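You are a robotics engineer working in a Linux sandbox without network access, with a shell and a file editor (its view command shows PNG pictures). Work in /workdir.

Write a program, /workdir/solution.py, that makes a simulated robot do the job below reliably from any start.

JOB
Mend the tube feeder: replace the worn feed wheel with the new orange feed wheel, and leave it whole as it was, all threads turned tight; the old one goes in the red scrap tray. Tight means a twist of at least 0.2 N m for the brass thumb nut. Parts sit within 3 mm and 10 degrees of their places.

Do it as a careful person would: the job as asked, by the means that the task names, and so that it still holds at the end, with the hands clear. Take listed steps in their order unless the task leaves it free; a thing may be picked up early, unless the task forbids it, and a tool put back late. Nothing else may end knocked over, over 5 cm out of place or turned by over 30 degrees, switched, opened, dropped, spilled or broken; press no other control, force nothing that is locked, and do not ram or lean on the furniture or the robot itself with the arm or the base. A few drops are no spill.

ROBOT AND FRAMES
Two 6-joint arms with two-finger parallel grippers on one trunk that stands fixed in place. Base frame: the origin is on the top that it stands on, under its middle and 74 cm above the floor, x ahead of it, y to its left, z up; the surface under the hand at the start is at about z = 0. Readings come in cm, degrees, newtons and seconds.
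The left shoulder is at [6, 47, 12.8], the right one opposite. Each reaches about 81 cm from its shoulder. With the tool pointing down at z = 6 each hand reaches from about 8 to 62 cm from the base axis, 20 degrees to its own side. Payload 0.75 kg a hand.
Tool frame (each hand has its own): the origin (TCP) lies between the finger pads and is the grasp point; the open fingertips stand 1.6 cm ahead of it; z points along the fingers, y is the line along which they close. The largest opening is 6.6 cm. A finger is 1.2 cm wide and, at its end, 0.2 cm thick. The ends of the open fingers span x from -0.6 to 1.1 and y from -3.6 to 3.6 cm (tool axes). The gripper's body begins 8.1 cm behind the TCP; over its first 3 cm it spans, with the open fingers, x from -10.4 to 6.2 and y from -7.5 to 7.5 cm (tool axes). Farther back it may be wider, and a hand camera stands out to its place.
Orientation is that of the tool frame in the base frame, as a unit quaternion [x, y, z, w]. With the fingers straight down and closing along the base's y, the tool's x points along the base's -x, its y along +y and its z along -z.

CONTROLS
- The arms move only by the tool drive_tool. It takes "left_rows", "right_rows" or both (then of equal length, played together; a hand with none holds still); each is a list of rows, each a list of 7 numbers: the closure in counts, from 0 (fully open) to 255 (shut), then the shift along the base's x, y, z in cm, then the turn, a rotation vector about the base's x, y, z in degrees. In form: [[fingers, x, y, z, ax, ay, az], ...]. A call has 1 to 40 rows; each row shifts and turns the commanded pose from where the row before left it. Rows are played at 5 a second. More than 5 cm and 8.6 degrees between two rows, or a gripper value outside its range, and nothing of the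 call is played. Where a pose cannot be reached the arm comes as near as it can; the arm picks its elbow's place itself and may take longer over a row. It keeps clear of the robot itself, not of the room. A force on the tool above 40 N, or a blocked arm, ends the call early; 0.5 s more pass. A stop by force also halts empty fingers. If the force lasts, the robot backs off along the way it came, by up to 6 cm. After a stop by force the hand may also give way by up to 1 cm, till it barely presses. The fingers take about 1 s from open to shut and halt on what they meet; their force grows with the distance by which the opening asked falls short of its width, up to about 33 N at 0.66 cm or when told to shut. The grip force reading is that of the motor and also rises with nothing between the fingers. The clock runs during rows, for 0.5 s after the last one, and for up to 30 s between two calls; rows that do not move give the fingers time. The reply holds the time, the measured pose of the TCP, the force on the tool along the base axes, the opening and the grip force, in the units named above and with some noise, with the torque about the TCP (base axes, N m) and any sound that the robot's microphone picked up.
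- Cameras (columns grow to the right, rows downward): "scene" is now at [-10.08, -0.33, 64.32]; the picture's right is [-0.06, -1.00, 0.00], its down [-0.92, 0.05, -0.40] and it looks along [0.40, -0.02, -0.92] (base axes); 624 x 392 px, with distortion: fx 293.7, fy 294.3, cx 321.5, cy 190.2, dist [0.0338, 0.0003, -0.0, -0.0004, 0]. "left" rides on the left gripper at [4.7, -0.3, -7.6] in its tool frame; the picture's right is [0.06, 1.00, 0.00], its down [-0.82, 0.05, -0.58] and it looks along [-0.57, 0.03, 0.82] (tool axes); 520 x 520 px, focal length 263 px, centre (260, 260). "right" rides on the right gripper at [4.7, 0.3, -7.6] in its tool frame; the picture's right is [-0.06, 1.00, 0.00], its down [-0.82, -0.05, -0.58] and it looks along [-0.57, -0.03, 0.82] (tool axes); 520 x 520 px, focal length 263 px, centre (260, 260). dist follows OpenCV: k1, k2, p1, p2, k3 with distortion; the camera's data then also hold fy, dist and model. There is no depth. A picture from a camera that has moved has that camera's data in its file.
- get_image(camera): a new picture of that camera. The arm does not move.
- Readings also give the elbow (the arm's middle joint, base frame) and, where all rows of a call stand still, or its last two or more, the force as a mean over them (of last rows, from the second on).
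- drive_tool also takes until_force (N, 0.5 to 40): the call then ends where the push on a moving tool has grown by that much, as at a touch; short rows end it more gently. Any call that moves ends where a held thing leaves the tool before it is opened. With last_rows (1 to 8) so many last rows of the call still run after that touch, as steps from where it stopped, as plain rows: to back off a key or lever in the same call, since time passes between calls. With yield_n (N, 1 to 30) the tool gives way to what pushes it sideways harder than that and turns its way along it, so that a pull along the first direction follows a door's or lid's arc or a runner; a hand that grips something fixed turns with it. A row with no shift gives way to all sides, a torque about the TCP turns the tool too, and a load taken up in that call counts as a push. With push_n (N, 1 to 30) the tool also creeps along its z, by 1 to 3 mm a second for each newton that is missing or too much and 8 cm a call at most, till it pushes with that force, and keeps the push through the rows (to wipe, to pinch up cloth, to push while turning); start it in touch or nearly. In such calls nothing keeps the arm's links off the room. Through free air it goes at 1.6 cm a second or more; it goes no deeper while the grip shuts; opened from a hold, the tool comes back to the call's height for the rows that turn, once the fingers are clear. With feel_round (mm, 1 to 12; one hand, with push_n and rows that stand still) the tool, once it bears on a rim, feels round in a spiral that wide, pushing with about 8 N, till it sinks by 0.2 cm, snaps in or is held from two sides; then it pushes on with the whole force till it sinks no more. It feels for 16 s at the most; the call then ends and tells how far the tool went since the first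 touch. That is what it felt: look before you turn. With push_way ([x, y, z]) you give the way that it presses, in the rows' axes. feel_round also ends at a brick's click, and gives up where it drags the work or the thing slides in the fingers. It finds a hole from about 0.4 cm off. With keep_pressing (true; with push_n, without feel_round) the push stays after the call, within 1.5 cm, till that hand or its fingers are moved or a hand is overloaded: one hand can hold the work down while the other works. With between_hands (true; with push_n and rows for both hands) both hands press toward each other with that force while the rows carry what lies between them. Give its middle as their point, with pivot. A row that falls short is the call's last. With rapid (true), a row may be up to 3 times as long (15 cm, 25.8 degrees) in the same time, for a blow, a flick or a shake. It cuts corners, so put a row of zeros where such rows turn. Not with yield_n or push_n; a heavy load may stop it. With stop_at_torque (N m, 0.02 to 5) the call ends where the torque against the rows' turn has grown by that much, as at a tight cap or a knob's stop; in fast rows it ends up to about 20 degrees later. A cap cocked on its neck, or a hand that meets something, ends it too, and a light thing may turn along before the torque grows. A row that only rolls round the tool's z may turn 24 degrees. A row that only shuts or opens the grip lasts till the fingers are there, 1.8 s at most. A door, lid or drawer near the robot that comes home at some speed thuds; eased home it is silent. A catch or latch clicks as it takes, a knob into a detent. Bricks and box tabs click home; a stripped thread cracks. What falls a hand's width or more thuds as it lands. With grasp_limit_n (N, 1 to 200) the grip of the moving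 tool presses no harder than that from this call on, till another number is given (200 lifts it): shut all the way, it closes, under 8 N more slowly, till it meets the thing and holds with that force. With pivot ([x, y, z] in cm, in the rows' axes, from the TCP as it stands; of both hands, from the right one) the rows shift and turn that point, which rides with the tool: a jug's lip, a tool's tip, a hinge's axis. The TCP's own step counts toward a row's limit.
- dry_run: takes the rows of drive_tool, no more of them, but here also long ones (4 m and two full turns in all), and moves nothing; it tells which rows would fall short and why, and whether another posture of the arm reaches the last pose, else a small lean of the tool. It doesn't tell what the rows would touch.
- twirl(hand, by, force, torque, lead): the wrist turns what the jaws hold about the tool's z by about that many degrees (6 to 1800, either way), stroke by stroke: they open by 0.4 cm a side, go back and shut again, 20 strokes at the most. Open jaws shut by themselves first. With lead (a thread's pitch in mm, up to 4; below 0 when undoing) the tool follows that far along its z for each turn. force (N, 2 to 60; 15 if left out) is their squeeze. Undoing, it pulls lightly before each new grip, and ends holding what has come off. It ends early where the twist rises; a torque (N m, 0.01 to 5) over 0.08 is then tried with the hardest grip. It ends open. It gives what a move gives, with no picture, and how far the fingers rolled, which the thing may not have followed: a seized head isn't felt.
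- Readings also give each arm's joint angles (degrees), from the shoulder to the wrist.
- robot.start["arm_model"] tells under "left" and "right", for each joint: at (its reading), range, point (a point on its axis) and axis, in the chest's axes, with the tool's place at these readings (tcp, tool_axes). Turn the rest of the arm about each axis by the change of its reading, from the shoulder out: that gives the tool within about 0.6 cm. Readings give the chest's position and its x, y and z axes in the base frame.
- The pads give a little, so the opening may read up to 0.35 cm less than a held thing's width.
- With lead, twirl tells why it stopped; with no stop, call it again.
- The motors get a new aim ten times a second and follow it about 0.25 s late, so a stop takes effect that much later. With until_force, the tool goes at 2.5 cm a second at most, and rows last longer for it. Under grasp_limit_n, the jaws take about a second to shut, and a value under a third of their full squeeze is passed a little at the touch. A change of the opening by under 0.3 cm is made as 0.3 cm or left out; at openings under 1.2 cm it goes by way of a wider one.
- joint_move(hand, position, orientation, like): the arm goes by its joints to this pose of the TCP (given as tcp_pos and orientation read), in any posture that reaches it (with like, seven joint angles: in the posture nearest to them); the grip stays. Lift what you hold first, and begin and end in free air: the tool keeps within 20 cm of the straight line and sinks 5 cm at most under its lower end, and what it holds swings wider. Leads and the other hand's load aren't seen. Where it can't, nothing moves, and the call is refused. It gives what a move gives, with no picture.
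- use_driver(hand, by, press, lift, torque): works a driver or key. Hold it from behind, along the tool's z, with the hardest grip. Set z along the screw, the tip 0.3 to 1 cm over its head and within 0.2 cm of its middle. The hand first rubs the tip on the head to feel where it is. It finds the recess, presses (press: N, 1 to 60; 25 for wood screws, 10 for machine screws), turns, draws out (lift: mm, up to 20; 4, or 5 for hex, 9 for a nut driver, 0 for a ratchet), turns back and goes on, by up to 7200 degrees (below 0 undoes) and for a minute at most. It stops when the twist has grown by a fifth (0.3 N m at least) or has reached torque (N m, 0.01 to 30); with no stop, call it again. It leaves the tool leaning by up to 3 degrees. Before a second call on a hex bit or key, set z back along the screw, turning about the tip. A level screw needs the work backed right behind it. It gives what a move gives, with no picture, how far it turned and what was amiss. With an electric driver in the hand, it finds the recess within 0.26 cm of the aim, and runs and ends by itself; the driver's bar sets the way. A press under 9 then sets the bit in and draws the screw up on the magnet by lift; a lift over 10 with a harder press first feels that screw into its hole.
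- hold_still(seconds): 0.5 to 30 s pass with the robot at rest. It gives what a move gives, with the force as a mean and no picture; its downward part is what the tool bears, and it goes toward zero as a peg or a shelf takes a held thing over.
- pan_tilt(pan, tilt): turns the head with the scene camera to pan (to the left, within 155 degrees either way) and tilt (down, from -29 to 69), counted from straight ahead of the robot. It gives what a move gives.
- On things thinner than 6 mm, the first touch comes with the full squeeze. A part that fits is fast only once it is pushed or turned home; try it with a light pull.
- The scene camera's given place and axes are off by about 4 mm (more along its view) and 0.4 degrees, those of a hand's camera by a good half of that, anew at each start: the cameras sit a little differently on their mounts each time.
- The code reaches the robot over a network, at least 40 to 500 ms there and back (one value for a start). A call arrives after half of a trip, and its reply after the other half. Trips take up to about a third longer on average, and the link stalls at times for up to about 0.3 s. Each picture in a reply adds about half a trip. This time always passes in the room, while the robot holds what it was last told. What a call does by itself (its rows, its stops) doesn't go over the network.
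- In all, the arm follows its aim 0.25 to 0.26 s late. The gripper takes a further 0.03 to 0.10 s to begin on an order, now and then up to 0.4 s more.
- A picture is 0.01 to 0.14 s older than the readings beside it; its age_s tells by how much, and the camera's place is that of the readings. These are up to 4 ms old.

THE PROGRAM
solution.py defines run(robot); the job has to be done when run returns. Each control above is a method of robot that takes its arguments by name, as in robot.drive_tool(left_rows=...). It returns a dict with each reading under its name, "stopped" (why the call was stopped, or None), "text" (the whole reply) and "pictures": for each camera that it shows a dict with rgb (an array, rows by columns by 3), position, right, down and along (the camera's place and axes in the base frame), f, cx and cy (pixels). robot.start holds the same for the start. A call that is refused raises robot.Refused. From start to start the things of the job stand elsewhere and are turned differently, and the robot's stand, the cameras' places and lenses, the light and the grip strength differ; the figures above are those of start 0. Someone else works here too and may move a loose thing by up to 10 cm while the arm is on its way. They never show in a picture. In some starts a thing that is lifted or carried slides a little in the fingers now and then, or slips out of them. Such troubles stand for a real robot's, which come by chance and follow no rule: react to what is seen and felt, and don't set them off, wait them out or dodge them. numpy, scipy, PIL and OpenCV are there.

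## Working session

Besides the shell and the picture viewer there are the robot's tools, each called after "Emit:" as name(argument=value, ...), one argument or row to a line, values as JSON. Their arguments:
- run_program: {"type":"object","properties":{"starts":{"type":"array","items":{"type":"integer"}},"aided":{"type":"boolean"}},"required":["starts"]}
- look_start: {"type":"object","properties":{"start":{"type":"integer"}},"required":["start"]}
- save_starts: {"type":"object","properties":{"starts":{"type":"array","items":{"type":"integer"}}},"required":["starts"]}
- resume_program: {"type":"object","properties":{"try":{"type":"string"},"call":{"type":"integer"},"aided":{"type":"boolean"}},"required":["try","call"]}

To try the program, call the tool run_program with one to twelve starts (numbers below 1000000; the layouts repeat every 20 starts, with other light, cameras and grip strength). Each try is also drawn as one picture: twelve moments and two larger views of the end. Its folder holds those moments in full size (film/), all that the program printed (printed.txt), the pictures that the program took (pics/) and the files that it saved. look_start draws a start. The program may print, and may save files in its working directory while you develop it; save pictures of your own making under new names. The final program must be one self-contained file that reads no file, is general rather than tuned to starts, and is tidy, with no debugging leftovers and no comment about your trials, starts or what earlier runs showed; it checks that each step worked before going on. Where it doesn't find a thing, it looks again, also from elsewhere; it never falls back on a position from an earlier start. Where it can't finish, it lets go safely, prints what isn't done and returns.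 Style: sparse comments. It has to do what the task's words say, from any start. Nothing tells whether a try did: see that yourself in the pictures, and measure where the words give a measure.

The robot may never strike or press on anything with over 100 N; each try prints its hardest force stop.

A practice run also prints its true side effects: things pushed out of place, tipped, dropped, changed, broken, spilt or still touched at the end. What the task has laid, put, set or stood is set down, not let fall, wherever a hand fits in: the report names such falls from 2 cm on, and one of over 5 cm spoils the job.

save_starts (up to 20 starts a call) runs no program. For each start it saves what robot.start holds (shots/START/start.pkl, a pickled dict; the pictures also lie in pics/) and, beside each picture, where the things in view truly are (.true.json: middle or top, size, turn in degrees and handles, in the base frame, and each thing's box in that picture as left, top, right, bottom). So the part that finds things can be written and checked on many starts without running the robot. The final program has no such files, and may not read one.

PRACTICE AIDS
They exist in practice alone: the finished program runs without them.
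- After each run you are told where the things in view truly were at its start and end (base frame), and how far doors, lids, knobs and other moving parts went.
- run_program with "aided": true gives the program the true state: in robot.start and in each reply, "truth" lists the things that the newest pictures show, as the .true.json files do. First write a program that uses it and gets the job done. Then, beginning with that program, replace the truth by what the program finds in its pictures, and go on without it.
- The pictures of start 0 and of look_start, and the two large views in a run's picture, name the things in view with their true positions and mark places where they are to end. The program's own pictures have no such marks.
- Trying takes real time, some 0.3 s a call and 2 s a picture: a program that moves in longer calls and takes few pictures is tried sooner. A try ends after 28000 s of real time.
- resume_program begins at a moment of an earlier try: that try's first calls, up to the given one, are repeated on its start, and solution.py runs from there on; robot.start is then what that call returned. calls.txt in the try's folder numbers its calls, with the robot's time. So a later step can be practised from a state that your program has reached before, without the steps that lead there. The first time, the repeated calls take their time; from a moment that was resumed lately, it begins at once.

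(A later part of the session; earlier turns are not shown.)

```bash
cd /workdir && cat src/10_vision.py src/20_models.py
```

```text
"""Mends the tube feeder: nuts, bridge and spacer off, the worn wheel into the tray, the new wheel on, all back."""
from collections import namedtuple
from contextlib import suppress
from functools import lru_cache
from itertools import chain, product

import cv2
import numpy as np
from scipy.spatial.transform import Rotation

X, Y, Z = np.eye(3)
DOWN = np.diag([-1.0, 1.0, -1.0])
norm = np.linalg.norm


def turn(degrees):
    return Rotation.from_rotvec(np.radians(degrees)).as_matrix()


def turn_of(R):
    return np.degrees(Rotation.from_matrix(R).as_rotvec())


def pose(p=(0, 0, 0), R=np.eye(3)):
    T = np.eye(4)
    T[:3, :3], T[:3, 3] = R, p
    return T


def inv(T):
    return pose(-T[:3, :3].T @ T[:3, 3], T[:3, :3].T)


def apply(T, P):
    return np.asarray(P, float) @ T[:3, :3].T + T[:3, 3]


def wrap(angle, period=360.0):
    return (angle + period / 2) % period - period / 2


def yaw_of(T):
    return np.degrees(np.arctan2(-T[0, 1], T[1, 1]))


def tilt_of(T):
    return np.degrees(np.arccos(np.clip(T[2, 2], -1, 1)))


def lean_of(tool):
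    return 180 - tilt_of(tool)


def spun(T, degrees):
    return T @ pose(R=turn(degrees * Z))


def raised(T, by):
    return pose(by * Z) @ T


def level(T, z=None):
    """The nearest upright pose."""
    return pose((*T[:2, 3], T[2, 3] if z is None else z), turn(yaw_of(T) * Z))


def upright(p, yaw):
    """The pose of a tool that points straight down."""
    return pose(p, turn(yaw * Z) @ DOWN)


def gap_between(A, B):
    """The shift (cm) and turn (degrees) in base axes that take pose A to pose B."""
    return np.r_[B[:3, 3] - A[:3, 3], turn_of(B[:3, :3] @ A[:3, :3].T)]


def moved(T, gap):
    return pose(T[:3, 3] + gap[:3], turn(gap[3:]) @ T[:3, :3])


def apart(A, B):
    return norm(A[:2, 3] - B[:2, 3])


def alike(A, B, degrees=10):
    return apart(A, B) < 1 and norm(gap_between(A, B)[3:]) < degrees


# ---------------------------------------------------------------- pictures and edge fitting

Fit = namedtuple("Fit", "pose share count doubt")


class Picture:
    def __init__(self, data):
        self.rgb = np.ascontiguousarray(data["rgb"][..., :3])
        self.soft = cv2.GaussianBlur(self.rgb.astype(np.float32), (0, 0), 0.7)
        self.f = np.array([data["f"], data.get("fy", data["f"])])
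        self.c = np.array([data["cx"], data["cy"]]) - 0.5
        self.k1 = data["dist"][0] if "dist" in data else 0.0
        u, _, v = np.linalg.svd(np.array([data["right"], data["down"], data["along"]]).T)
        self.given = pose(data["position"], u @ v)
        self.free = np.zeros(self.rgb.shape[:2], np.uint8)
        self.free[3:-3, 3:-3] = 1

    def pixels(self, Q):
        n = Q[..., :2] / np.maximum(Q[..., 2:], 0.3)
        return n * (1 + self.k1 * np.minimum((n * n).sum(-1, keepdims=True), 3)) * self.f + self.c

    def rays(self, uv):
        d = n = (np.asarray(uv, float) - self.c) / self.f
        for _ in range(4):
            n = d / (1 + self.k1 * (n * n).sum(-1, keepdims=True))
        return np.concatenate([n, np.ones_like(n[..., :1])], -1)

    def shows(self, uv):
        h, w = self.free.shape
        u = np.clip(np.rint(uv[..., 0]), 0, w - 1).astype(int)
        v = np.clip(np.rint(uv[..., 1]), 0, h - 1).astype(int)
        return self.free[v, u] > 0

    def colours(self, uv):
        flat = uv.reshape(len(uv), -1, 2).astype(np.float32)
        out = cv2.remap(self.soft, flat, None, cv2.INTER_LINEAR, borderMode=cv2.BORDER_REPLICATE)
        return out.reshape(uv.shape[:-1] + (3,))


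def edge_rows(P, along, inward, tint):
    """One row an edge point: place, direction, the way into the face, the colour that grows that way."""
    P = np.atleast_2d(P)
    return np.hstack([np.broadcast_to(np.asarray(a, float), P.shape) for a in (P, along, inward, tint)])


def line(a, b, inward, tint, gap=0.3):
    a, b = np.asarray(a, float), np.asarray(b, float)
    n = max(1, int(norm(b - a) / gap))
    s = (np.arange(n)[:, None] + 0.5) / n
    return edge_rows(a + s * (b - a), (b - a) / norm(b - a), inward, tint)


def circle(centre, radius, tint, n=48):
    a = np.arange(n) * 2 * np.pi / n
    out = np.c_[np.cos(a), np.sin(a), 0 * a]
    return edge_rows(centre + radius * out, np.cross(Z, out), -out, tint)


def polygon(corners, tint, gap=0.3):
    corners = np.asarray(corners, float)
    return np.vstack([line(a, b, np.cross(Z, b - a) / norm(b - a), tint, gap)
                      for a, b in zip(corners, np.roll(corners, -1, 0))])


def hexagon(centre, radius, yaw=0.0):
    a = np.radians(yaw + 60 * np.arange(6))
    return centre + radius * np.c_[np.cos(a), np.sin(a), 0 * a]


def rectangle(x, y, z):
    return [(x, y, z), (-x, y, z), (-x, -y, z), (x, -y, z)]


def flanks(a, b, radius, eye, tint, gap=0.3):
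    """The two outlines of a cylinder from a to b."""
    a, b = np.asarray(a, float), np.asarray(b, float)
    axis = (b - a) / norm(b - a)
    v = eye - a - (eye - a) @ axis * axis
    c = min(radius / max(norm(v), 1e-6), 1.0)
    v = v / max(norm(v), 1e-6)
    outs = [c * v + s * np.sqrt(1 - c * c) * np.cross(axis, v) for s in (-1, 1)]
    return np.vstack([line(a + radius * o, b + radius * o, -o, tint, gap) for o in outs])


def hidden(P, eye, boxes=(), rods=()):
    """Which points lie behind boxes (low, high) or upright rods (x, y, radius, foot, top)."""
    d = eye - P
    d = d / norm(d, axis=1, keepdims=True)
    d[np.abs(d) < 1e-9] = 1e-9
    out = np.zeros(len(P), bool)
    for low, high in boxes:
        a, b = (np.add(low, 0.02) - P) / d, (np.subtract(high, 0.02) - P) / d
        out |= np.maximum(np.minimum(a, b).max(1), 0.03) < np.maximum(a, b).min(1)
    for x, y, radius, foot, top in rods:
        q = P[:, :2] - (x, y)
        a, b = (d[:, :2] ** 2).sum(1), (q * d[:, :2]).sum(1)
        root = np.sqrt(np.maximum(b * b - a * ((q * q).sum(1) - (radius - 0.02) ** 2), 0))
        lo, hi = (foot + 0.02 - P[:, 2]) / d[:, 2], (top - 0.02 - P[:, 2]) / d[:, 2]
        enter = np.maximum(np.maximum((-b - root) / a, np.minimum(lo, hi)), 0.03)
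        out |= enter < np.minimum((-b + root) / a, np.maximum(lo, hi))
    return out


def project_edges(pic, T, E):
    """The rows that show in the picture, with their pixels and inward normals; T is model to camera."""
    Q = apply(T, E[:, :3])
    uv = pic.pixels(Q)
    t = pic.pixels(apply(T, E[:, :3] + 0.01 * E[:, 3:6])) - uv
    w = pic.pixels(apply(T, E[:, :3] + 0.01 * E[:, 6:9])) - uv
    n = np.c_[-t[:, 1], t[:, 0]] / np.maximum(norm(t, axis=1, keepdims=True), 1e-9)
    n *= np.where((n * w).sum(1, keepdims=True) < 0, -1, 1)
    keep = (Q[:, 2] > 2) & pic.shows(uv)
    return E[keep], uv[keep], n[keep]


def edge_profiles(pic, E, uv, n, reach):
    s = np.arange(-reach - 2, reach + 3.0)
    t = np.c_[n[:, 1], -n[:, 0]]
    across, along = s[:, None, None] * n[:, None, None], np.array([-1.2, 0, 1.2])[:, None] * t[:, None, None]
    colour = pic.colours(uv[:, None, None] + across + along).mean(2)
    slope = (colour[:, 2:] - colour[:, :-2]) / 2
    tinted = (slope * E[:, None, 9:]).sum(2)
    plain = ~E[:, 9:].any(1)
    tinted[plain] = norm(slope[plain], axis=2) / 1.73
    return tinted


def match_edges(pic, E, uv, n, spread):
    """For each edge point, the offset along its normal to the best edge nearby, and its strength."""
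    reach = int(2.5 * spread + 1.5)
    g = edge_profiles(pic, E, uv, n, reach)
    a, b, c = g[:, :-2], g[:, 1:-1], g[:, 2:]
    offset = np.arange(-reach, reach + 1) + np.clip((c - a) / np.maximum(2 * (2 * b - a - c), 1e-6), -0.5, 0.5)
    merit = np.where((b >= a) & (b >= c), np.maximum(b - 2, 0), 0) * np.exp(-0.5 * (offset / (1.5 * spread)) ** 2)
    i, k = np.arange(len(E)), merit.argmax(1)
    return offset[i, k], np.where(merit[i, k] > 0, np.minimum((b[i, k] - 2) / 8, 1), 0)


def fit_edges(pic, T, model, spreads=(4, 2.5, 1.5, 1, 0.7), slack=(2, 2, 2, 8, 8, 8), centre=pose()):
    """Move a model (a function of the eye's place) onto the picture's edges.

    slack: how far it may shift (cm) and turn (degrees), about and along the axes of centre, a pose in the model.
    Returns the model-to-camera pose, the share of edge points that fit, their number and the pose's covariance.
    """
    prior, stiff = T, np.diag(1 / np.square(slack))
    moves = [centre @ moved(pose(), 0.01 * a) @ inv(centre) for a in np.eye(6)]
    for spread in spreads:
        E, uv, n = project_edges(pic, T, model(inv(T)[:3, 3]))
        if len(E) < 8:
            return Fit(T, 0.0, 0.0, np.linalg.inv(stiff))
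        offset, strength = match_edges(pic, E, uv, n, spread)
        goal = uv + n * offset[:, None]
        J = np.array([((pic.pixels(apply(T @ m, E[:, :3])) - uv) * n).sum(1) for m in moves]).T / 0.01
        for _ in range(3):
            r = ((goal - pic.pixels(apply(T, E[:, :3]))) * n).sum(1)
            w = 0.3 * strength / (1 + (r / spread) ** 2) ** 2 / spread ** 2
            D = inv(prior @ centre) @ T @ centre
            away = np.r_[D[:3, 3], turn_of(D[:3, :3])]
            doubt = np.linalg.inv(J.T @ (J * w[:, None]) + stiff)
            step = doubt @ (J.T @ (w * r) - stiff @ away)
            T = T @ centre @ pose(step[:3], turn(step[3:])) @ inv(centre)
    r = ((goal - pic.pixels(apply(T, E[:, :3]))) * n).sum(1)
    count = float((np.minimum(2 * strength, 1) * np.exp(-0.5 * (r / 0.8) ** 2)).sum())
    return Fit(T, count / len(E), count, doubt)


def best_of(fits):
    return max(fits, key=lambda fit: fit.count)


def search_edges(pic, T, model, reach=44, rolls=(-9, -6, -3, 0, 3, 6, 9), scales=(0.94, 1, 1.06), keep=3):
    """Likely model-to-camera poses, from sliding the model's edges over the picture."""
    small = cv2.resize(cv2.GaussianBlur(pic.soft, (0, 0), 1.0), None, fx=0.5, fy=0.5, interpolation=cv2.INTER_AREA)
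    gx, gy = (cv2.Sobel(small, cv2.CV_32F, *d, scale=1 / 8) for d in ((1, 0), (0, 1)))
    free = cv2.resize(pic.free, small.shape[1::-1], interpolation=cv2.INTER_NEAREST)
    m = reach // 2
    maps = {}

    def response(tint, way):
        if (tint, way) not in maps:
            a = way * np.pi / 6
            along, across = ((gx * c + gy * s) @ np.float32(tint)
                             for c, s in ((np.cos(a), np.sin(a)), (-np.sin(a), np.cos(a))))
            g = np.clip((along - np.abs(across) - 1) / 8, 0, 1).astype(np.float32) * free
            g = cv2.GaussianBlur(cv2.dilate(g, np.ones((3, 3), np.uint8)), (0, 0), 0.8)
            maps[tint, way] = np.pad(g - cv2.blur(g, (21, 21)), 2 * m)
        return maps[tint, way]

    E = model(inv(T)[:3, 3])
    E = E[E[:, 9:].any(1)]
    E = project_edges(pic, T, E)[0]
    if len(E) < 8:
        return []
    middle = apply(T, E[:, :3]).mean(0)
    found = []
    for roll in rolls:
        for scale in scales:
            S = pose(middle * (scale - 1)) @ pose(R=turn(roll * middle / norm(middle))) @ T
            rows, uv, n = project_edges(pic, S, E)
            total = np.zeros((2 * m + 1, 2 * m + 1), np.float32)
            ways = np.rint(np.arctan2(n[:, 1], n[:, 0]) * 6 / np.pi).astype(int) % 12
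            for row, (u, v), way in zip(rows, np.rint((uv - 0.5) / 2).astype(int) + m, ways):
                total += response(tuple(row[9:]), way)[v:v + 2 * m + 1, u:u + 2 * m + 1]
            v, u = np.unravel_index(total.argmax(), total.shape)
            a, b = middle / norm(middle), pic.rays(pic.pixels(middle) + 2.0 * np.array([u - m, v - m]))
            found.append((total[v, u], pose(R=turn(np.degrees(np.cross(a, b / norm(b))))) @ S))
    return [S for _, S in sorted(found, key=lambda x: -x[0])[:keep]]


# ---------------------------------------------------------------- shapes (cm)

BRIGHT, DARK, PLAIN = (0.33, 0.33, 0.33), (-0.33, -0.33, -0.33), (0, 0, 0)
METAL, BLACK = (0.7, 0.15, 0.15), (0, -0.5, -0.5)
ORANGE, BRASS, RED = (0.8, 0, -0.8), (0.5, 0.3, -0.8), (0.6, -0.4, -0.4)

FINGER = np.array([(0.91, 0.02, 1.64), (-0.08, 0.0, 1.55), (-2.6, 0.7, -5.3), (1.95, 2.6, -3.85)])
FINGER_HULLS = ([(0.91, 0, 1.66), (-0.1, 0, 1.58), (-2.8, 0.7, -5.8), (-2.2, 0.6, -6.6), (2.1, 0.8, -4.0),
                 (2.1, 3.0, -4.6), (-2.5, 3, -6)],
                [(2.15, 0.7, -3.7), (2.15, 3.9, -3.7), (2.6, 0.7, -4.6), (2.6, 3.9, -4.6), (-2.8, 0.7, -6.0),
                 (-2.8, 6, -6.0), (-2.8, 0.7, -7), (1.5, 0.7, -7), (1.5, 6, -6.5)])


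def finger_edges(width):
    rows = []
    for side in (1, -1):
        near, far, knee, heel = (FINGER + (0, width / 2, 0)) * (1, side, 1)
        rows += [line(near + 0.1 * (far - near), near + 0.9 * (far - near), side * Y, DARK, 0.12),
                 line(far + 0.03 * (knee - far), far + 0.8 * (knee - far), side * Y, DARK, 0.2),
                 line(near + 0.03 * (heel - near), near + 0.7 * (heel - near), -X, DARK, 0.17)]
    return np.vstack(rows)


def mask_out(pic, T, points, margin):
    Q = apply(T, points)
    a, b = Q[Q[:, 2] > 1][:, None], Q[Q[:, 2] <= 1]
    if not len(a):
        return
    cuts = a + (b - a) * (a[..., 2:] - 1) / (a[..., 2:] - b[:, 2:])
    hull = cv2.convexHull(np.rint(pic.pixels(np.vstack([a[:, 0], cuts.reshape(-1, 3)]))).astype(np.int32))
    cv2.fillConvexPoly(pic.free, hull, 0)
    cv2.polylines(pic.free, [hull], True, 0, 2 * margin)


def mask_fingers(pic, mount, width):
    for side in (1, -1):
        for hull in FINGER_HULLS:
            mask_out(pic, inv(mount), (np.array(hull) + (0, width / 2, 0)) * (1, side, 1), 4)


# The feeder's frame: origin on the table under its middle, y along the bridge, the motor toward +x.
POST, SHAFT, DECK, PLATE = 8.0, 2.3, 5.0, 0.77
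MIDDLE = pose(6 * Z)
BODY = [((-4.15, -9.66, 4.6), (4.15, 9.66, DECK)), ((-4, -9.5, 0), (4, 9.5, 4.7)), ((4, -6.4, 0.5), (11, -2.6, 4.3)),
        ((2.9, -0.38, 5), (4.1, 0.38, 6.3)), ((-4.1, -0.38, 5), (-2.9, 0.38, 6.3))]


def feeder_edges(eye, good, parts):
    """good: the y of the wheel that stays; parts: the loose parts that are on the feeder."""
    rows = [polygon(rectangle(4.153, 9.665, DECK), METAL), flanks((6, -4.5, 2.37), (9.5, -4.5, 2.37), 2.08, eye, BLACK),
            circle((0, good, 7.6), 2.2, ORANGE), flanks((0, good, 7.7), (0, good, 9.1), 1.0, eye, DARK, 0.15)]
    corners = np.array(rectangle(4.51, 11.81, 0.0))
    for a, b in zip(corners, np.roll(corners, -1, 0)):
        inward = np.cross(Z, b - a) / norm(b - a)
        facing = (eye - a) @ inward < 0
        rows.append(line(a, b, Z, BLACK) if facing else line(a + PLATE * Z, b + PLATE * Z, inward, BLACK))
    rows += [polygon(hexagon(np.array(p), 0.63), BRIGHT, 0.2) for p in rectangle(3.61, 10.91, 1.19)]
    boxes, rods = list(BODY), [(0, good, 2.17, 5.6, 7.6), (0, good, 1.0, 7.6, 9.2)]
    for s in (1, -1):
        rows += [flanks((3.5 * s - 0.5, 0, 6.54), (3.5 * s + 0.5, 0, 6.54), 0.44, eye, BRASS, 0.2),
                 flanks((0, POST * s, 5.2), (0, POST * s, 9.2), 0.79, eye, PLAIN)]
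        rods.append((0, POST * s, 0.78, DECK, 9.3))
    for part in parts:
        x, y, z = part.home if part.where == "feeder" else (*part.home[:2], part.place[2, 3])
        if part.shape is BRIDGE:
            boxes.append(((-1.37, -9.46, z - 0.5), (1.37, 9.46, z + 0.5)))
            if not part.handled:
                rows.append(polygon(rectangle(1.366, 9.462, 10.3), PLAIN))
        elif part.shape is NUT:
            if part.where == "feeder":
                rows += [circle((x, y, z + 1), 1.352, BRASS), circle((x, y, z + 1), 0.493, DARK, 20)]
            rods += [(x, y, 1.35, z - 0.3, z + 1), (x, y, 0.8, z - 1, z - 0.3)]
        else:
            rods.append((x, y, part.shape.radius - 0.03, z - part.shape.half[2], z + part.shape.half[2]))
    E = np.vstack(rows)
    return E[~hidden(E[:, :3], eye, boxes, rods)]


def edge_on(eye):
    return abs(eye[2]) < 0.37 * norm(eye)


def drum(eye, radius, foot, top, tint, rim=None, n=48):
    """The outline of a cylinder along z and the rim of the end that faces the eye, unless that is seen edge on."""
    rows = [flanks(foot * Z, top * Z, radius, eye, tint, 0.15)]
    for z, facing in ((top, eye[2] > top), (foot, eye[2] < foot)):
        E = circle(z * Z, rim or radius, tint, n)
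        near = ((eye - E[:, :3]) * E[:, 6:9]).sum(1) < 0
        if facing:
            E[near, 9:] = 0
        rows.append(E if facing and not edge_on(eye) else E[near])
    return np.vstack(rows)


def nut_edges(eye):
    rods = [(0, 0, 1.35, -0.3, 1.0), (0, 0, 0.77, -1.0, -0.2)]
    head = drum(eye, 1.39, -0.3, 1.0, BRASS, 1.36)
    on_neck = hidden(head[:, :3], 2 * head[:, :3] - eye, rods=rods[1:]) & (head[:, 2] < -0.29)
    E = [head[~on_neck], drum(eye, 0.78, -1.0, -0.3, BRASS if eye[2] > 0 or edge_on(eye) else PLAIN, n=24)]
    if not edge_on(eye):
        E.append(circle(np.sign(eye[2]) * Z, 0.493, DARK, 24))
    E = np.vstack(E)
    return E[~hidden(E[:, :3], eye, rods=rods)]


def spacer_edges(eye):
    E = [drum(eye, 1.0, -0.8, 0.8, DARK, 0.98, 40)]
    if not edge_on(eye):
        E.append(circle(np.sign(eye[2]) * 0.8 * Z, 0.5, PLAIN, 20))
    return np.vstack(E)


def wheel_edges(eye, tint=ORANGE):
    E = [drum(eye, 2.2, -1.0, 1.0, tint, 2.18, 64)]
    if not edge_on(eye):
        E.append(circle(np.sign(eye[2]) * Z, 1.2, (0, 0.3, 0.7), 40))
    return np.vstack(E)


def worn_edges(eye):
    return wheel_edges(eye, BLACK)


def bore_turn(pic, T):
    """How far a wheel's six-sided bore is turned from having its flats toward x."""
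    x, y = np.meshgrid(*2 * [np.arange(-1.2, 1.21, 0.03)])
    face = pic.colours(pic.pixels(apply(T, np.dstack([x, y, np.full_like(x, np.sign(inv(T)[2, 3]))])))).mean(2)
    gy, gx = np.gradient(cv2.GaussianBlur(face, (0, 0), 0.7))
    slopes = (gx + 1j * gy)[(np.hypot(x, y) < 1.0) & (np.hypot(x, y) > 0.45) & (gx * x + gy * y > 0)]
    return np.degrees(np.angle((abs(slopes) ** 2 * np.exp(6j * np.angle(slopes))).sum())) / 6


def bridge_edges(eye):
    x, z, rows = np.copysign(1.38, eye[0]), np.copysign(0.5, eye[2]), []
    if abs(eye[2]) - 0.5 > 0.15 * abs(eye[0]):
        rows += [circle((0, y, z), 0.55, PLAIN, 24) for y in (-POST, -SHAFT, SHAFT, POST)]
        rows.append(polygon(rectangle(1.38, 9.48, z), PLAIN, 0.25))
    if abs(eye[0]) > abs(eye[2]) or not rows:
        rows += [line((x, -9.48, h), (x, 9.48, h), -h * Z, PLAIN, 0.25) for h in (-z, z)[:2 - bool(rows)]]
        rows += [line((x, y, -0.5), (x, y, 0.5), -y * Y, PLAIN, 0.1) for y in (-9.48, 9.48)]
    return np.vstack(rows)


TRAY_FLOOR = 0.4


def tray_edges(eye):
    corners = np.array(rectangle(5.5, 6.5, 1.5))
    sides = [(a, b, np.cross(Z, b - a) / norm(b - a)) for a, b in zip(corners, np.roll(corners, -1, 0))]
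    return np.vstack([line(0.9 * a + 0.1 * b, 0.1 * a + 0.9 * b, inward, RED) for a, b, inward in sides])


# The leaflet's frame: origin in the middle of its lower edge, y along that edge; it leans toward +x.
SHEET = np.array([(0, 21, 0), (0, -21, 0), (13.4, -21, 26.5), (13.4, 21, 26.5)])


def leaflet_edges(eye):
    middle, sides = SHEET.mean(0), zip(SHEET, np.roll(SHEET, -1, 0))
    return np.vstack([line(a, b, (middle - (a + b) / 2) / 15, BRIGHT, 0.6) for a, b in sides])


def ramp(value, low, high):
    return np.clip((value - low) / (high - low), 0, 1)


# How well a pixel suits a thing, from its log colour against the table's: redder, yellower, lighter.
COLOURS = {
    "table": lambda r, y, l: ramp(abs(r), 0.2, 0.12) * ramp(abs(y), 0.14, 0.07),
    "other": lambda r, y, l: np.maximum(ramp(abs(r), 0.1, 0.18), ramp(abs(y), 0.07, 0.14)),
    "orange": lambda r, y, l: ramp(r, 0.3, 0.5) * ramp(y, 0.14, 0.28) * ramp(y - r, 0.3, 0.1) * ramp(r + l, -0.1, 0.1),
    "brown": lambda r, y, l: (ramp(r, 0.2, 0.35) * ramp(y, 0.03, 0.12)
                              * ramp(y - r, 0.1, -0.05) * ramp(r + l, 0.35, 0.1)),
    "brass": lambda r, y, l: ramp(r, 0.1, 0.2) * ramp(y - 0.6 * r + 0.5 * np.maximum(l - 0.2, 0), 0.05, 0.25),
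    "red": lambda r, y, l: ramp(r, 0.4, 0.65) * ramp(y - 0.2 * r, 0.1, 0),
    "black": lambda r, y, l: (ramp(l, -0.25, -0.55) * ramp(r, 0.05, 0.13)
                              * ramp(r, 0.55, 0.4) * ramp(abs(y), 0.25, 0.15)),
    "pale": lambda r, y, l: ramp(r, 0.08, 0.17) * ramp(r, 0.55, 0.4) * ramp(abs(y), 0.25, 0.15) * ramp(l, -0.5, -0.2),
}


def outline(half, radius, z, gap):
    """Points round a rectangle with rounded corners, about gap apart."""
    points = []
    for k, corner in enumerate(rectangle(*half[:2], z)):
        a = np.radians(90 * k + np.linspace(0, 90, int(radius / gap * 1.6) + 2))
        points.append(corner + radius * np.c_[np.cos(a), np.sin(a), 0 * a])
    points = np.vstack(points)
    return np.vstack([np.linspace(a, b, int(np.ceil(norm(b - a) / gap - 1e-6)), endpoint=False)
                      for a, b in zip(points, np.roll(points, -1, 0))])


class Shape:
    """A prism with rounded corners.

    hold: how far over its middle the TCP takes it; pin: the top of its pin;
    rests: the tilts at which it lies still, each with the number of new grips that bring it upright from there;
    radii: how far round its last place it is looked for; straight edges fit even after a shift along them.
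    """

    def __init__(self, edges, colour, half, radius, face, period=0, hold=0.0, pin=0.0, rests=((0, 0),), profile=None):
        self.edges, self.colour, self.half, self.radius = edges, colour, np.array(half, float), radius
        self.period, self.hold, self.pin, self.rests = period, hold, pin, dict(rests)
        self.width = 2 * (half[0] + radius)
        self.reversible = profile is None
        self.radii = (12,) if half[1] else (1.5, 12)
        gap = 0.6 + 0.12 * half[1]
        self.face = outline(np.maximum(self.half - face, 0), max(radius - face, 0), half[2], gap)
        self.ring = outline(half, radius + 0.5 + 0.5 * half[2], 0, 1.3 * gap)
        self.hull = np.vstack([outline(half, r, z, 1.2) for r, z in profile or ((radius, -half[2]), (radius, half[2]))])

    def fit(self, pic, T, spreads, slack, centre=pose()):
        fit = fit_edges(pic, T, self.edges, spreads, slack, centre)
        return fit._replace(pose=spun(fit.pose, bore_turn(pic, fit.pose))) if self is WHEEL else fit

    def span(self, held):
        """Its width between the fingers."""
        return self.width if abs(held[1, 2]) < 0.7 else 2 * self.half[2]

    def foot(self, T):
        return apply(T, self.hull)[:, 2].min()

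    def stood(self, T, floor):
        return raised(T, floor - self.foot(T))

    def postures(self):
        full = 180 if self.reversible else 360
        return [turn(yaw * Z) @ turn(tilt * Y) for tilt in self.rests if tilt < full
                for yaw in (range(0, full, 20) if tilt % 180 else [0])]

    def plain(self, T, last):
        """Of the poses that look like T, the one nearest to last; a tilted one has its y level."""
        if self.reversible and T[:3, 2] @ last[:3, 2] < 0:
            T = T @ pose(R=turn(180 * Y))
        tilt, yaw = tilt_of(T), np.degrees(np.arctan2(T[1, 2], T[0, 2]))
        change = wrap(yaw_of(T) - yaw_of(last), self.period) if self.period else 0
        if abs(wrap(tilt, 180)) < (3 if self.half[1] else 7):
            tilt, yaw = 0 if self.reversible or tilt < 90 else 180, yaw_of(last) + change
        elif self.half[1]:
            return spun(T, yaw_of(last) + change - yaw_of(T))
        return pose(T[:3, 3], turn(yaw * Z) @ turn(tilt * Y))


ROLLS = ((0, 0), (180, 0), (90, 1))
NUT = Shape(nut_edges, "brass", (0, 0, 1), 1.4, 0.45, hold=1.25, pin=11.2,
            rests=((0, 0), (90, 1), (180, 2), (53, 1)), profile=((0.78, -1), (1.4, -0.3), (1.4, 1)))
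BRIDGE = Shape(bridge_edges, "pale", (1.4, 9.5, 0.5), 0, 0.5, period=180, hold=1.4, pin=11.2)
SPACER = Shape(spacer_edges, "black", (0, 0, 0.8), 1.0, 0.35, hold=1.1, pin=10.4, rests=ROLLS)
WORN = Shape(worn_edges, "brown", (0, 0, 1), 2.2, 0.5, hold=1.0, pin=10.4, rests=ROLLS)
WHEEL = Shape(wheel_edges, "orange", (0, 0, 1), 2.2, 0.5, period=60, hold=1.0, pin=10.4, rests=ROLLS)
TRAY = Shape(tray_edges, "red", (4.5, 5.5, 1.5), 1.0, 0.7, period=180)
FEEDER = Shape(None, "other", (4.15, 9.66, 2.5), 0, 0.6, period=180)
FEEDER.ring = outline((4.5, 11.8), 1.5, -1, 2.0)
```

```bash
cd /workdir && cat src/25_find.py src/30_kin.py src/40_arm.py src/50_room.py
```

```text
# ---------------------------------------------------------------- finding things on the table

BENCH, WHOLE_BENCH = ((-4, 52), (-48, 48)), ((-10, 62), (-80, 80))


def grid(xs, ys, step, z=0.0):
    x, y = np.meshgrid(np.arange(*xs, step), np.arange(*ys, step))
    return np.c_[x.ravel(), y.ravel(), np.full(x.size, z)]


def places_for(shape, floor=0.0, area=BENCH):
    return grid(*area, 0.6 if shape.half[1] else 0.3, floor)


def around(places, T, radius):
    return places if T is None else places[norm(places[:, :2] - T[:2, 3], axis=1) < radius]


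class View:
    """A picture with the camera's best known pose, and its colours against the table's."""

    def __init__(self, pic, cam):
        self.pic, self.cam = pic, cam
        logs = np.log(pic.soft + 8)
        tones = np.dstack([logs[..., 0] - logs[..., 1], logs[..., 1] - logs[..., 2], logs[..., 1]])
        samples, seen = self.sample(tones, grid(*BENCH, 1.0))
        samples = samples[seen & (abs(samples[:, 1]) < 0.3)]
        teal = samples[samples[:, 0] < np.percentile(samples[:, 0], 20) + 0.08] if len(samples) else tones[0]
        self.tones = np.moveaxis(tones - np.median(teal, 0), 2, 0)
        self.maps, self.free = {}, pic.free

    def sample(self, image, P):
        Q = apply(inv(self.cam), P)
        uv = self.pic.pixels(Q)
        u, v = (np.clip(np.rint(uv[..., i]), 0, image.shape[1 - i] - 1).astype(int) for i in (0, 1))
        return image[v, u], (self.pic.free[v, u] > 0) & (Q[..., 2] > 2)

    def mean(self, colour, P, unseen=0.0, least=0.35):
        """How well each row of points suits a colour; rows that hardly show get unseen."""
        if colour not in self.maps:
            self.maps[colour] = COLOURS[colour](*self.tones)
        values, seen = self.sample(self.maps[colour], P)
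        return np.where(seen.mean(-1) > least, (values * seen).sum(-1) / np.maximum(seen.sum(-1), 1), unseen)

    def hide(self, hulls):
        """Leave out what these hulls cover, in place of what was left out before."""
        self.pic.free = self.free.copy()
        for hull in hulls:
            mask_out(self.pic, inv(self.cam), hull, 1)

    def stands_out(self, shape, ring, anywhere):
        bare = self.mean("table", ring, 0.5)
        return np.maximum(bare, 0.7 * (1 - self.mean(shape.colour, ring, 0.4))) if anywhere else bare

    def scan(self, shape, places, anywhere=False):
        """The likeliest upright poses of a thing on these places, by colour; anywhere: not just on the bare table."""
        places = places + shape.half[2] * Z
        inner = shape.face if shape.half[1] == 0 else shape.face[::4] * (0.5, 0.1, 1)
        places = places[self.mean(shape.colour, places[:, None] + inner) > 0.3]
        yaws = np.arange(0, 180, 5.0) if shape.half[1] else [0.0]
        scores = np.zeros((len(places), len(yaws)))
        for k, yaw in enumerate(yaws):
            face, ring = (places[:, None] + points @ turn(yaw * Z).T for points in (shape.face, shape.ring))
            scores[:, k] = self.mean(shape.colour, face) * self.stands_out(shape, ring, anywhere)
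        found = []
        while len(found) < 3 + anywhere and scores.size and scores.max() > 0.2:
            i, k = np.unravel_index(scores.argmax(), scores.shape)
            near = norm(places - places[i], axis=1) < shape.width * 0.7
            peak = near & (scores[:, k] > scores[i, k] - 0.04)
            found.append(pose(places[peak].mean(0), turn(yaws[k] * Z)))
            scores[near] = 0
        return found

    def fit(self, edges, T, slack, centre=pose()):
        fit = fit_edges(self.pic, inv(self.cam) @ T, edges, slack=slack, centre=centre)
        return fit._replace(pose=self.cam @ fit.pose)

    def locate(self, shape, T, slack, reach=0.15):
        """Fit a thing that is within about reach (cm) of a pose; slack is in base axes."""
        px = self.pic.f[0] / norm(T[:3, 3] - self.cam[:3, 3])
        spreads = [s for s in (14, 10, 7, 4, 2.5, 1.5) if s < reach * px] + [1, 0.7]
        fit = shape.fit(self.pic, inv(self.cam) @ T, spreads, slack, pose(R=T[:3, :3].T))
        return fit._replace(pose=self.cam @ fit.pose)

    def find(self, shape, places, last=None):
        """The fit of a thing that stands upright on the table, on one of these places or where it was; or None."""
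        best, found = 0.0, None
        starts = self.scan(shape, places)
        if shape is TRAY:
            starts += [spun(T, 90) for T in starts]
        if shape is BRIDGE:
            starts += [T @ pose(y * Y) for T in starts[:1] for y in (-1.2, -0.6, 0.6, 1.2)]
        for T in starts + ([] if last is None else [level(last, shape.half[2])]):
            fit = self.locate(shape, T, (0.7, 0.7, 0.25, 1, 1, 10), 0.9 if shape is TRAY else 0.42)
            face, ring = apply(fit.pose, shape.face), apply(fit.pose, shape.ring)
            score = self.mean(shape.colour, face) * self.mean("table", ring, 0.5)
            say("  find", shape.colour, round(score, 2), round(fit.share, 2), int(fit.count), fit.pose[:3, 3], round(yaw_of(fit.pose), 1))
            if fit.share > 0.7 and fit.count > 45:
                score = max(score, 0.31)
            if score > 0.3 and fit.share > 0.42 and score * fit.share > best:
                best = score * fit.share
                found = fit._replace(pose=shape.plain(level(fit.pose), T if last is None else last))
        return found

    def merit(self, shape, fit):
        colour = max(self.mean(shape.colour, apply(fit.pose, shape.face - depth * Z)) for depth in (0, 0.7))
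        return fit.share * (min(fit.count, 120) / 80) ** 0.3 * ramp(colour, -0.5, 0.6)

    def shown(self, shape, fit):
        """The share of a thing's edges that nothing hides."""
        T = inv(self.cam) @ fit.pose
        E = shape.edges(inv(T)[:3, 3])
        return len(project_edges(self.pic, T, E)[0]) / len(E)

    def find_fallen(self, shape, places, floor, last=None):
        """The best fit of a thing that lies in any posture on one of these places, or as it did; or None."""
        eye, starts = self.cam[:3, 3], []
        for T in self.scan(shape, places, anywhere=True):
            ray = T[:3, 3] + shape.half[2] * Z - eye
            for R in shape.postures():
                S = shape.stood(T @ pose(R=R), floor)
                starts.append(pose(eye + ray * (S[2, 3] + 0.4 - eye[2]) / ray[2] - 0.4 * Z, S[:3, :3]))
        if last is not None:
            starts.append(shape.stood(last, floor))
        fits = [self.locate(shape, T, (0.7, 0.7, 0.25, 1, 1, 15), 0.42) for T in starts]
        fits = sorted(fits, key=lambda fit: -self.merit(shape, fit))[:3]
        if not fits:
            return None
        leaning = [self.locate(shape, fit.pose, (0.7, 0.7, 0.5, 15, 15, 15), 0.42) for fit in fits]
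        say("  fallen", shape.colour, floor, ' '.join('%.2f/%.2f/%d/%d' % (self.merit(shape, f), f.share, f.count, tilt_of(f.pose)) for f in fits + leaning), fits[0].pose[:3, 3])
        leaning = max(leaning, key=lambda fit: self.merit(shape, fit))
        best = leaning if self.merit(shape, leaning) > self.merit(shape, fits[0]) + 0.08 else fits[0]
        stayed = last is not None and apart(best.pose, last) < 0.6
        return best if self.merit(shape, best) > (0.33 if stayed else 0.47) else None

    def leaflet(self):
        up = SHEET[3] - SHEET[0]
        inside = np.array([(0, y, 0) + s * up for y in (-20, -10, 0, 10, 20) for s in (0.03, 0.3, 0.6)])
        outside = np.array([(-1.5, y, 0) for y in np.linspace(-20, 20, 9)] + 2 * [(1, -22.5, 2), (1, 22.5, 2)])
        places, found = grid((10, 75), (-45, 45), 1.0), []
        for yaw in range(-45, 46, 3):
            a, b = (places[:, None] + points @ turn(yaw * Z).T for points in (inside, outside))
            scores = self.mean("pale", a) * self.mean("table", b)
            found.append((scores.max(), pose(places[scores.argmax()], turn(yaw * Z))))
        found = [T for score, T in sorted(found, key=lambda x: -x[0])[:12] if score > 0.4]
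        if not found:
            return None
        return level(best_of(self.fit(leaflet_edges, T, (1.5, 1.5, 0.2, 0.5, 0.5, 3)) for T in found).pose, 0)


# ---------------------------------------------------------------- arm geometry

class Chain:
    def __init__(self, start, side):
        model = start["arm_model"][side]
        self.used = [i for i, (low, high) in enumerate(model["range"]) if high > low]
        self.at, self.limits, self.points, axes = (
            np.array(model[key], float)[self.used] for key in ("at", "range", "point", "axis"))
        self.axes = axes / norm(axes, axis=1, keepdims=True)
        self.chest = pose(start["chest position"])
        u, _, v = np.linalg.svd(np.array(model["tool_axes"]).T)
        self.tool = pose(model["tcp"], u @ v)
        self.shoulder = apply(self.chest, self.points[1])

    def forward(self, q):
        """The tool's pose and its change for a degree of each joint."""
        T, axes, points = self.chest, [], []
        for axis, point, R in zip(self.axes, self.points, turn(self.axes * (q - self.at)[:, None])):
            axes.append(T[:3, :3] @ axis)
            points.append(apply(T, point))
            T = T @ pose(point - R @ point, R)
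        T = T @ self.tool
        return T, np.vstack([np.radians(np.cross(axes, T[:3, 3] - np.array(points))).T, np.array(axes).T])

    def solve(self, goal, q):
        """The joint angles near q for a pose, and whether they reach it."""
        q = np.array(q, float)
        for _ in range(40):
            T, J = self.forward(q)
            gap = gap_between(T, goal)
            if norm(gap) < 1e-3:
                return q, True
            step = np.linalg.solve(J.T @ J + 1e-5 * np.eye(6), J.T @ gap)
            q += step * min(1, 20 / np.abs(step).max())
        return q, False


# ---------------------------------------------------------------- one arm

class Trouble(Exception):
    """A step can't be done."""


class Slipped(Trouble):
    """The held part has left the fingers."""


class Cornered(Trouble):
    """The fingers find no room round the part."""


class Hopeless(Trouble):
    """Trying again won't help."""


def counts(width):
    return int(round(np.interp(width, (0, 1.0, 1.9, 3.0, 4.0, 5.0, 6.6), (255, 220, 180, 140, 100, 60, 0))))


class Arm:
    """Moves by true poses: joint offsets are learnt from pictures, sag and friction are fed forward."""

    PLAY = np.array([0.24, 0.62, 0.38, 0.08, 0.04, 0.22])
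    REACH, STEP = 59.8, 2.5

    def __init__(self, robot, side):
        self.robot, self.side = robot, side
        self.sign = 1 if side == "left" else -1
        self.chain = Chain(robot.start, side)
        self.grip = 0
        self.error = np.zeros(12)
        self.local = np.square([0.3, 0.3, 0.2, 0.4, 0.4, 0.4])
        self.doubt = np.diag(np.r_[np.square([1.5, 0.6, 0.8, 3, 3, 3]), self.local])
        self.mount = self.part = self.way_in = None
        self.rest = upright((20, 35 * self.sign, 26), 0)
        self.take(robot.start)
        self.last_seen = self.read
        self.slack, self.sag = np.zeros(6), np.array([0, -0.5, -0.75, 0, 0, 0])
        self.aim = self.chain.forward(self.q + self.sag)[0]
        if norm(turn_of(self.aim[:3, :3] @ DOWN.T)) < 3:
            self.aim[:3, :3] = DOWN
        self.sag = self.chain.solve(self.aim, self.q)[0] - self.q

    def take(self, reply):
        side = self.side
        self.read = pose(reply[side + "_tcp_pos"], Rotation.from_quat(reply[side + "_orientation"]).as_matrix())
        self.q = self.chain.solve(self.read, np.array(reply[side + "_joint angles"])[self.chain.used])[0]
        self.width = reply[side + "_gripper_width"]
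        self.drag, self.push = norm(reply[side + "_force"][:2]), reply[side + "_force"][2]
        self.twist = -float(np.dot(reply[side + "_torque"], self.read[:3, 2]))

    def touches(self):
        return abs(self.push) > 6.5 or self.drag > 14

    def true_at(self, q):
        return moved(self.chain.forward(q + self.error[:6])[0], self.error[6:])

    @property
    def tool(self):
        return self.true_at(self.q)

    def bearing(self, p):
        return np.degrees(np.arctan2(*(p - self.chain.shoulder)[1::-1]))

    def heading(self, T):
        """The tool's yaw, counted within the wrist's range."""
        middle = self.bearing(T[:3, 3])
        return middle + wrap(yaw_of(T) - middle)

    @property
    def yaw(self):
        return self.heading(self.tool)

    def stretch(self, T):
        return norm(apply(T, (0, 0, -20)) - self.chain.shoulder)

    def within(self, T):
        """The pose, drawn toward the shoulder as far as it needs to be reached."""
        way = (self.chain.shoulder - T[:3, 3]) * (1, 1, 0)
        while self.stretch(T) > self.REACH:
            T = pose(0.2 * way / norm(way)) @ T
        return T

    def aloft(self, T, z):
        """A pose at that height over T; a tool that leans far is upright there."""
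        S = raised(T, z - T[2, 3])
        return self.within(upright(S[:3, 3], yaw_of(T)) if lean_of(T) > 25 and z > T[2, 3] + 4 else S)

    def joints_for(self, T, near):
        q, ok = self.chain.solve(moved(T, -self.error[6:]), near + self.error[:6])
        q = q - self.error[:6]
        return q, ok and bool(((q > self.chain.limits[:, 0] + 1) & (q < self.chain.limits[:, 1] - 1)).all())

    def learn(self, seen, noise):
        """Take in a tool pose seen in a picture, with its covariance."""
        step = gap_between(self.last_seen, self.read)
        travel = norm(step[:3]) + norm(step[3:]) / 20
        self.last_seen = self.read
        self.doubt[6:, 6:] += np.diag(self.local) * min(0.002 + travel / 100, 0.3)
        H = np.hstack([self.chain.forward(self.q)[1], np.eye(6)])
        K = self.doubt @ H.T @ np.linalg.inv(H @ self.doubt @ H.T + noise)
        start = self.error.copy()
        for _ in range(3):
            self.error = start + K @ (gap_between(self.tool, seen) + H @ (self.error - start))
        self.doubt = self.doubt - K @ H @ self.doubt

    def send(self, rows, free=False, **options):
        """Play rows and keep track of the commanded pose; returns why they were cut short, if they were."""
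        before, stopped = self.q, None
        for i in range(0, len(rows), 40):
            part = [[int(row[0]), *map(float, row[1:])] for row in rows[i:i + 40]]
            reply = self.robot.drive_tool(**{self.side + "_rows": part}, **options)
            self.take(reply)
            self.grip = part[-1][0]
            for row in part:
                self.aim = moved(self.aim, np.array(row[1:]))
            stopped = reply["stopped"] or ("out of reach" if "out of reach" in reply["text"] else None)
            if stopped:
                self.aim = self.chain.forward(self.q + self.sag)[0]
                break
        lag, step = self.chain.solve(self.aim, self.q)[0] - self.q, self.q - before
        self.slack = np.clip(lag - self.sag, -self.PLAY, self.PLAY)
        if free and not stopped and not self.touches():
            self.slack += 0.7 * (np.sign(self.slack) * self.PLAY - self.slack) * (step * np.sign(self.slack) > 0.1)
            self.sag = lag - self.slack
        if stopped and "left the tool" in stopped:
            raise Slipped("it slipped out of the fingers")
        return stopped

    def jaw_rows(self, width):
        return [[counts(width), 0, 0, 0, 0, 0, 0]]

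    def roll_rows(self, width, by, rise=0.0):
        """Rows that turn the wrist's last joint alone."""
        n = int(abs(by) / 23.5) + 1
        return [[counts(width), *(-self.aim[:3, 2] * rise / n), *(-self.aim[:3, 2] * by / n)]] * n

    def rise_rows(self, width, by):
        n = int(abs(by) / 0.5) + 1
        return [[counts(width), *(-self.aim[:3, 2] * by / n), 0, 0, 0]] * n

    def jaws(self, width):
        self.send(self.jaw_rows(width) * 2)

    def between(self, A, B, step):
        spin = self.heading(B) - self.heading(A)
        gap = gap_between(moved(A, np.r_[0, 0, 0, spin * Z]), B)
        n = int(max(norm(gap[:3]) / step, (abs(spin) + norm(gap[3:])) / 7.5)) + 1
        return [moved(moved(A, np.r_[0, 0, 0, spin * s * Z]), gap * s) for s in np.arange(1, n + 1) / n]

    def commands(self, goals, step=STEP):
        """The poses to ask for, so as to go along straight lines through true poses; None where out of reach."""
        path, q = [], self.q
        for A, B in zip([self.tool, *goals], goals):
            for T in self.between(A, B, step):
                q, ok = self.joints_for(T, q)
                if not ok:
                    return None
                path.append(q)
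            path.append(q)
        q, slack, poses = self.q, self.slack, []
        for i, goal in enumerate(path):
            ahead = path[min(i + 2, len(path) - 1)] - q
            slack = slack + (np.sign(ahead) * self.PLAY - slack) * np.clip(np.abs(ahead) / 0.06, 0, 1)
            poses.append(self.chain.forward(goal + self.sag + slack)[0])
            q = goal
        return poses

    def can(self, *goals):
        poses = self.commands(goals)
        if poses is None:
            return False
        poses = poses[::-(len(poses) // 40 + 1)][::-1]
        rows = [[self.grip, *map(float, gap_between(A, B))] for A, B in zip([self.aim] + poses, poses)]
        try:
            return "every row is in reach" in self.robot.dry_run(**{self.side + "_rows": rows})["text"]
        except self.robot.Refused:
            return False

    def glide(self, *goals, step=STEP, free=True):
        poses = self.commands(goals, step)
        if poses is None:
            raise Trouble(f"the {self.side} arm can't reach {goals[-1][:3, 3].round(1)}")
        rows = []
        for A, B in zip([self.aim] + poses, poses):
            gap = gap_between(A, B)
            parts = int(max(norm(gap[:3]) / 4.8, norm(gap[3:]) / 8.4)) + 1
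            rows += [[self.grip, *(gap / parts)]] * parts
        stopped = self.send(rows, free)
        if stopped:
            raise Trouble(f"the {self.side} arm was stopped: {stopped}")

    def settle(self, goal, near=0.06, height=0.15, tries=6, free=True):
        for _ in range(tries):
            gap = gap_between(self.tool, goal)
            if norm(gap[:2]) < near and abs(gap[2]) < height and norm(gap[3:]) < 0.8:
                return
            if self.push > 6.5:
                goal, gap[2] = raised(goal, max(-gap[2], 0) + 0.15), height
            self.glide(raised(goal, -gap[2]) if abs(gap[2]) < 0.7 * height else goal, step=0.8, free=free)

    def lower(self, goal, beyond=0.5, step=0.4, force=7):
        """Go down toward goal till the tool bears on something; returns how far over the goal it rests."""
        asked = self.tool[2, 3] - goal[2, 3]
        while asked > -beyond:
            asked = max(asked - step, -beyond)
            self.glide(raised(goal, asked), step=0.3, free=False)
            left = self.tool[2, 3] - goal[2, 3]
            say("  lower", round(asked, 2), round(left, 2), self.push, gap_between(goal, self.tool)[:2])
            if left - asked > 0.6 or left - asked > 0.25 and self.push > force:
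                break
        return self.tool[2, 3] - goal[2, 3]

    def relax(self):
        self.glide(self.tool, free=False)

    def comes_up(self):
        """Pull lightly on what the fingers hold, and go back if it stays."""
        start, asked = self.tool[2, 3], 0.0
        for by in [0.8] + [0.3] * 8:
            self.send(self.rise_rows(0, by) + self.jaw_rows(0))
            asked += by
            say("  pull", round(asked, 2), round(self.tool[2, 3] - start, 2), self.push, self.width)
            if self.tool[2, 3] - start > 0.55:
                return True
            if self.push < -16:
                break
        self.send(self.rise_rows(0, -min(asked, 1.2)))
        return False

    def grips(self, width):
        return abs(self.width - width + 0.1) < 0.4

    def picture(self):
        pic = Picture(self.robot.get_image(camera=self.side)["pictures"][self.side])
        if self.mount is None:
            given = inv(self.read) @ pic.given
            fit = fit_edges(pic, inv(given), lambda eye: finger_edges(self.width), (8, 5, 3, 2, 1, 0.7),
                            (0.2, 0.2, 0.25, 0.15, 0.15, 0.15), pose(given[:3, 3]))
            say("mount", self.side, round(fit.share, 2), gap_between(given, inv(fit.pose)))
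            if fit.share < 0.5:
                raise Trouble(f"the {self.side} camera doesn't show the fingers clearly")
            self.mount = inv(fit.pose)
        mask_fingers(pic, self.mount, self.width)
        return pic


# ---------------------------------------------------------------- room to move

class Block:
    """A prism with rounded corners that stands on the table; it may lean toward its x (cm a cm)."""

    def __init__(self, T, half, radius, top, lean=0.0):
        T, self.top = level(T, 0), top
        a = np.radians(np.arange(0, 360, 30))
        n = np.c_[np.cos(a), np.sin(a)]
        planes = np.vstack([np.c_[n, -lean * n[:, 0], -np.abs(n) @ half[:2] - radius], (0, 0, 1, -top)])
        self.planes = planes / norm(planes[:, :3], axis=1, keepdims=True) @ inv(T)
        foot = np.c_[np.sign(n + 1e-6) * half[:2] + radius * n, 0 * a]
        self.hull = apply(T, np.vstack([foot, foot + (lean * top, 0, top)]))


def clearance(points, blocks):
    """The least distance from each set of points to the blocks."""
    each = [(points @ block.planes[:, :3].T + block.planes[:, 3]).max(-1).min(-1) for block in blocks]
    return np.min(each, 0)


@lru_cache
def hand_points(width):
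    """Points over the gripper, in the tool's axes."""
    points = []
    for h in (-1.6, -0.6, 0.5, 1.7, 3, 4.5, 6, 7.5):
        near, far, thick = (np.interp(h, (-1.6, 4.5), ends) for ends in ((-0.1, -2.8), (0.9, 2.6), (0.25, 2.8)))
        points += [(x, side * (width / 2 + y), -h) for side in (1, -1) for y in (0, thick)
                   for x in np.linspace(near, far, 2 if h < 0 else 4)]
    for xs, ys, hs in (((-3, 2.5), (-7.5, 7.5), (8, 10.3)), ((4, 6.2), (-1.2, 1.2), (7.5, 9.5)),
                       ((-10.6, -4), (-2.2, 2.2), (9.5, 14)), ((-4, 4), (-4, 4), (15, 23))):
        xs, ys = (np.linspace(a, b, int((b - a) / 2.6) + 2) for a, b in (xs, ys))
        points += [(x, y, -h) for x in xs for y in ys for h in hs]
    return np.array(points)


def clears(tool, width, floor, tips):
    """Whether the hand is over a floor, with its fingertips at least that high."""
    points = hand_points(width)
    return (apply(tool, points)[:, 2] - floor > np.interp(-points[:, 2], (-1.6, 6), (tips, 0.7))).all()


def robot_blocks(arms):
    blocks = [Block(pose(), (0, 0), radius, top) for radius, top in ((5.1, 4), (4.7, 6.5), (3.2, 10.3))]
    blocks.append(Block(pose(2.5 * X), (0, 0), 1.7, 55, -0.24))
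    for arm in arms:
        T = pose(arm.chain.shoulder)
        blocks += [Block(T, (0, 0), 11, 0.8), Block(T, (0, 0), 8.5, 18), Block(pose(-14 * X) @ T, (8, 6), 0, 7)]
    return blocks


def feeder_blocks(T, good):
    sizes = [(0, 0, (4.5, 11.8), 0, PLATE), (0, 0, (4.15, 9.66), 0, DECK),
             (0, good, (0, 0), 2.2, 7.6), (0, good, (0, 0), 1.0, 9.2)]
    sizes += [(7.5, -4.5, (3.5, half), 0, top) for half, top in ((2.1, 3.4), (1.8, 4.0), (1.3, 4.5))]
    sizes += [(x, y, (0, 0), 0.65, 1.25) for x, y, _ in rectangle(3.61, 10.91, 0)]
    for s in (1, -1):
        sizes += [(3.5 * s, 0, (0.6, 0.45), 0, 7.0), (0, POST * s, (0, 0), 0.8, 11.2),
                  (0, SHAFT * s, (0, 0), 0.5, 10.4)]
    return [Block(T @ pose((x, y, 0)), *size) for x, y, *size in sizes]


class Part:
    """place: its pose when it lies, on a floor of that height; held: its pose in the tool's axes.

    where: feeder (at home), pin (loose on it), hand, tray, table (upright on it), astray (lying otherwise),
    unseen (not in the last scene picture) or lost.
    missed: the tool's poses in grasps that failed; doubts: places where it seemed to lie but wasn't got.
    """

    def __init__(self, name, shape, home=None, where="feeder"):
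        self.name, self.shape, self.home, self.where = name, shape, home, where
        self.place = self.held = None
        self.floor, self.handled, self.missed, self.doubts = 0.0, False, [], []

    @property
    def span(self):
        return self.shape.span(self.held)

    @property
    def hull(self):
        return apply(self.place, self.shape.hull)

    def blocks(self):
        shape = self.shape
        if shape is TRAY:
            sizes = [(0, 0, (5.5, 6.5), 0, TRAY_FLOOR)]
            for s in (1, -1):
                sizes += [(5.35 * s, 0, (0.15, 6.5), 0, 3), (0, 6.35 * s, (5.5, 0.15), 0, 3)]
            return [Block(self.place @ pose((x, y, 0)), *size) for x, y, *size in sizes]
        spread = shape.half[2] * np.sin(np.radians(tilt_of(self.place)))
        return [Block(self.place, shape.half, shape.radius + spread, self.hull[:, 2].max())]


def whole_feeder(good):
    """The parts in the order in which they come off."""
    return [Part("left thumb nut", NUT, (0, POST, 11.3)), Part("right thumb nut", NUT, (0, -POST, 11.3)),
            Part("bridge", BRIDGE, (0, 0, 9.8)), Part("spacer", SPACER, (0, -good, 8.4)),
            Part("worn wheel", WORN, (0, -good, 6.6))]
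```

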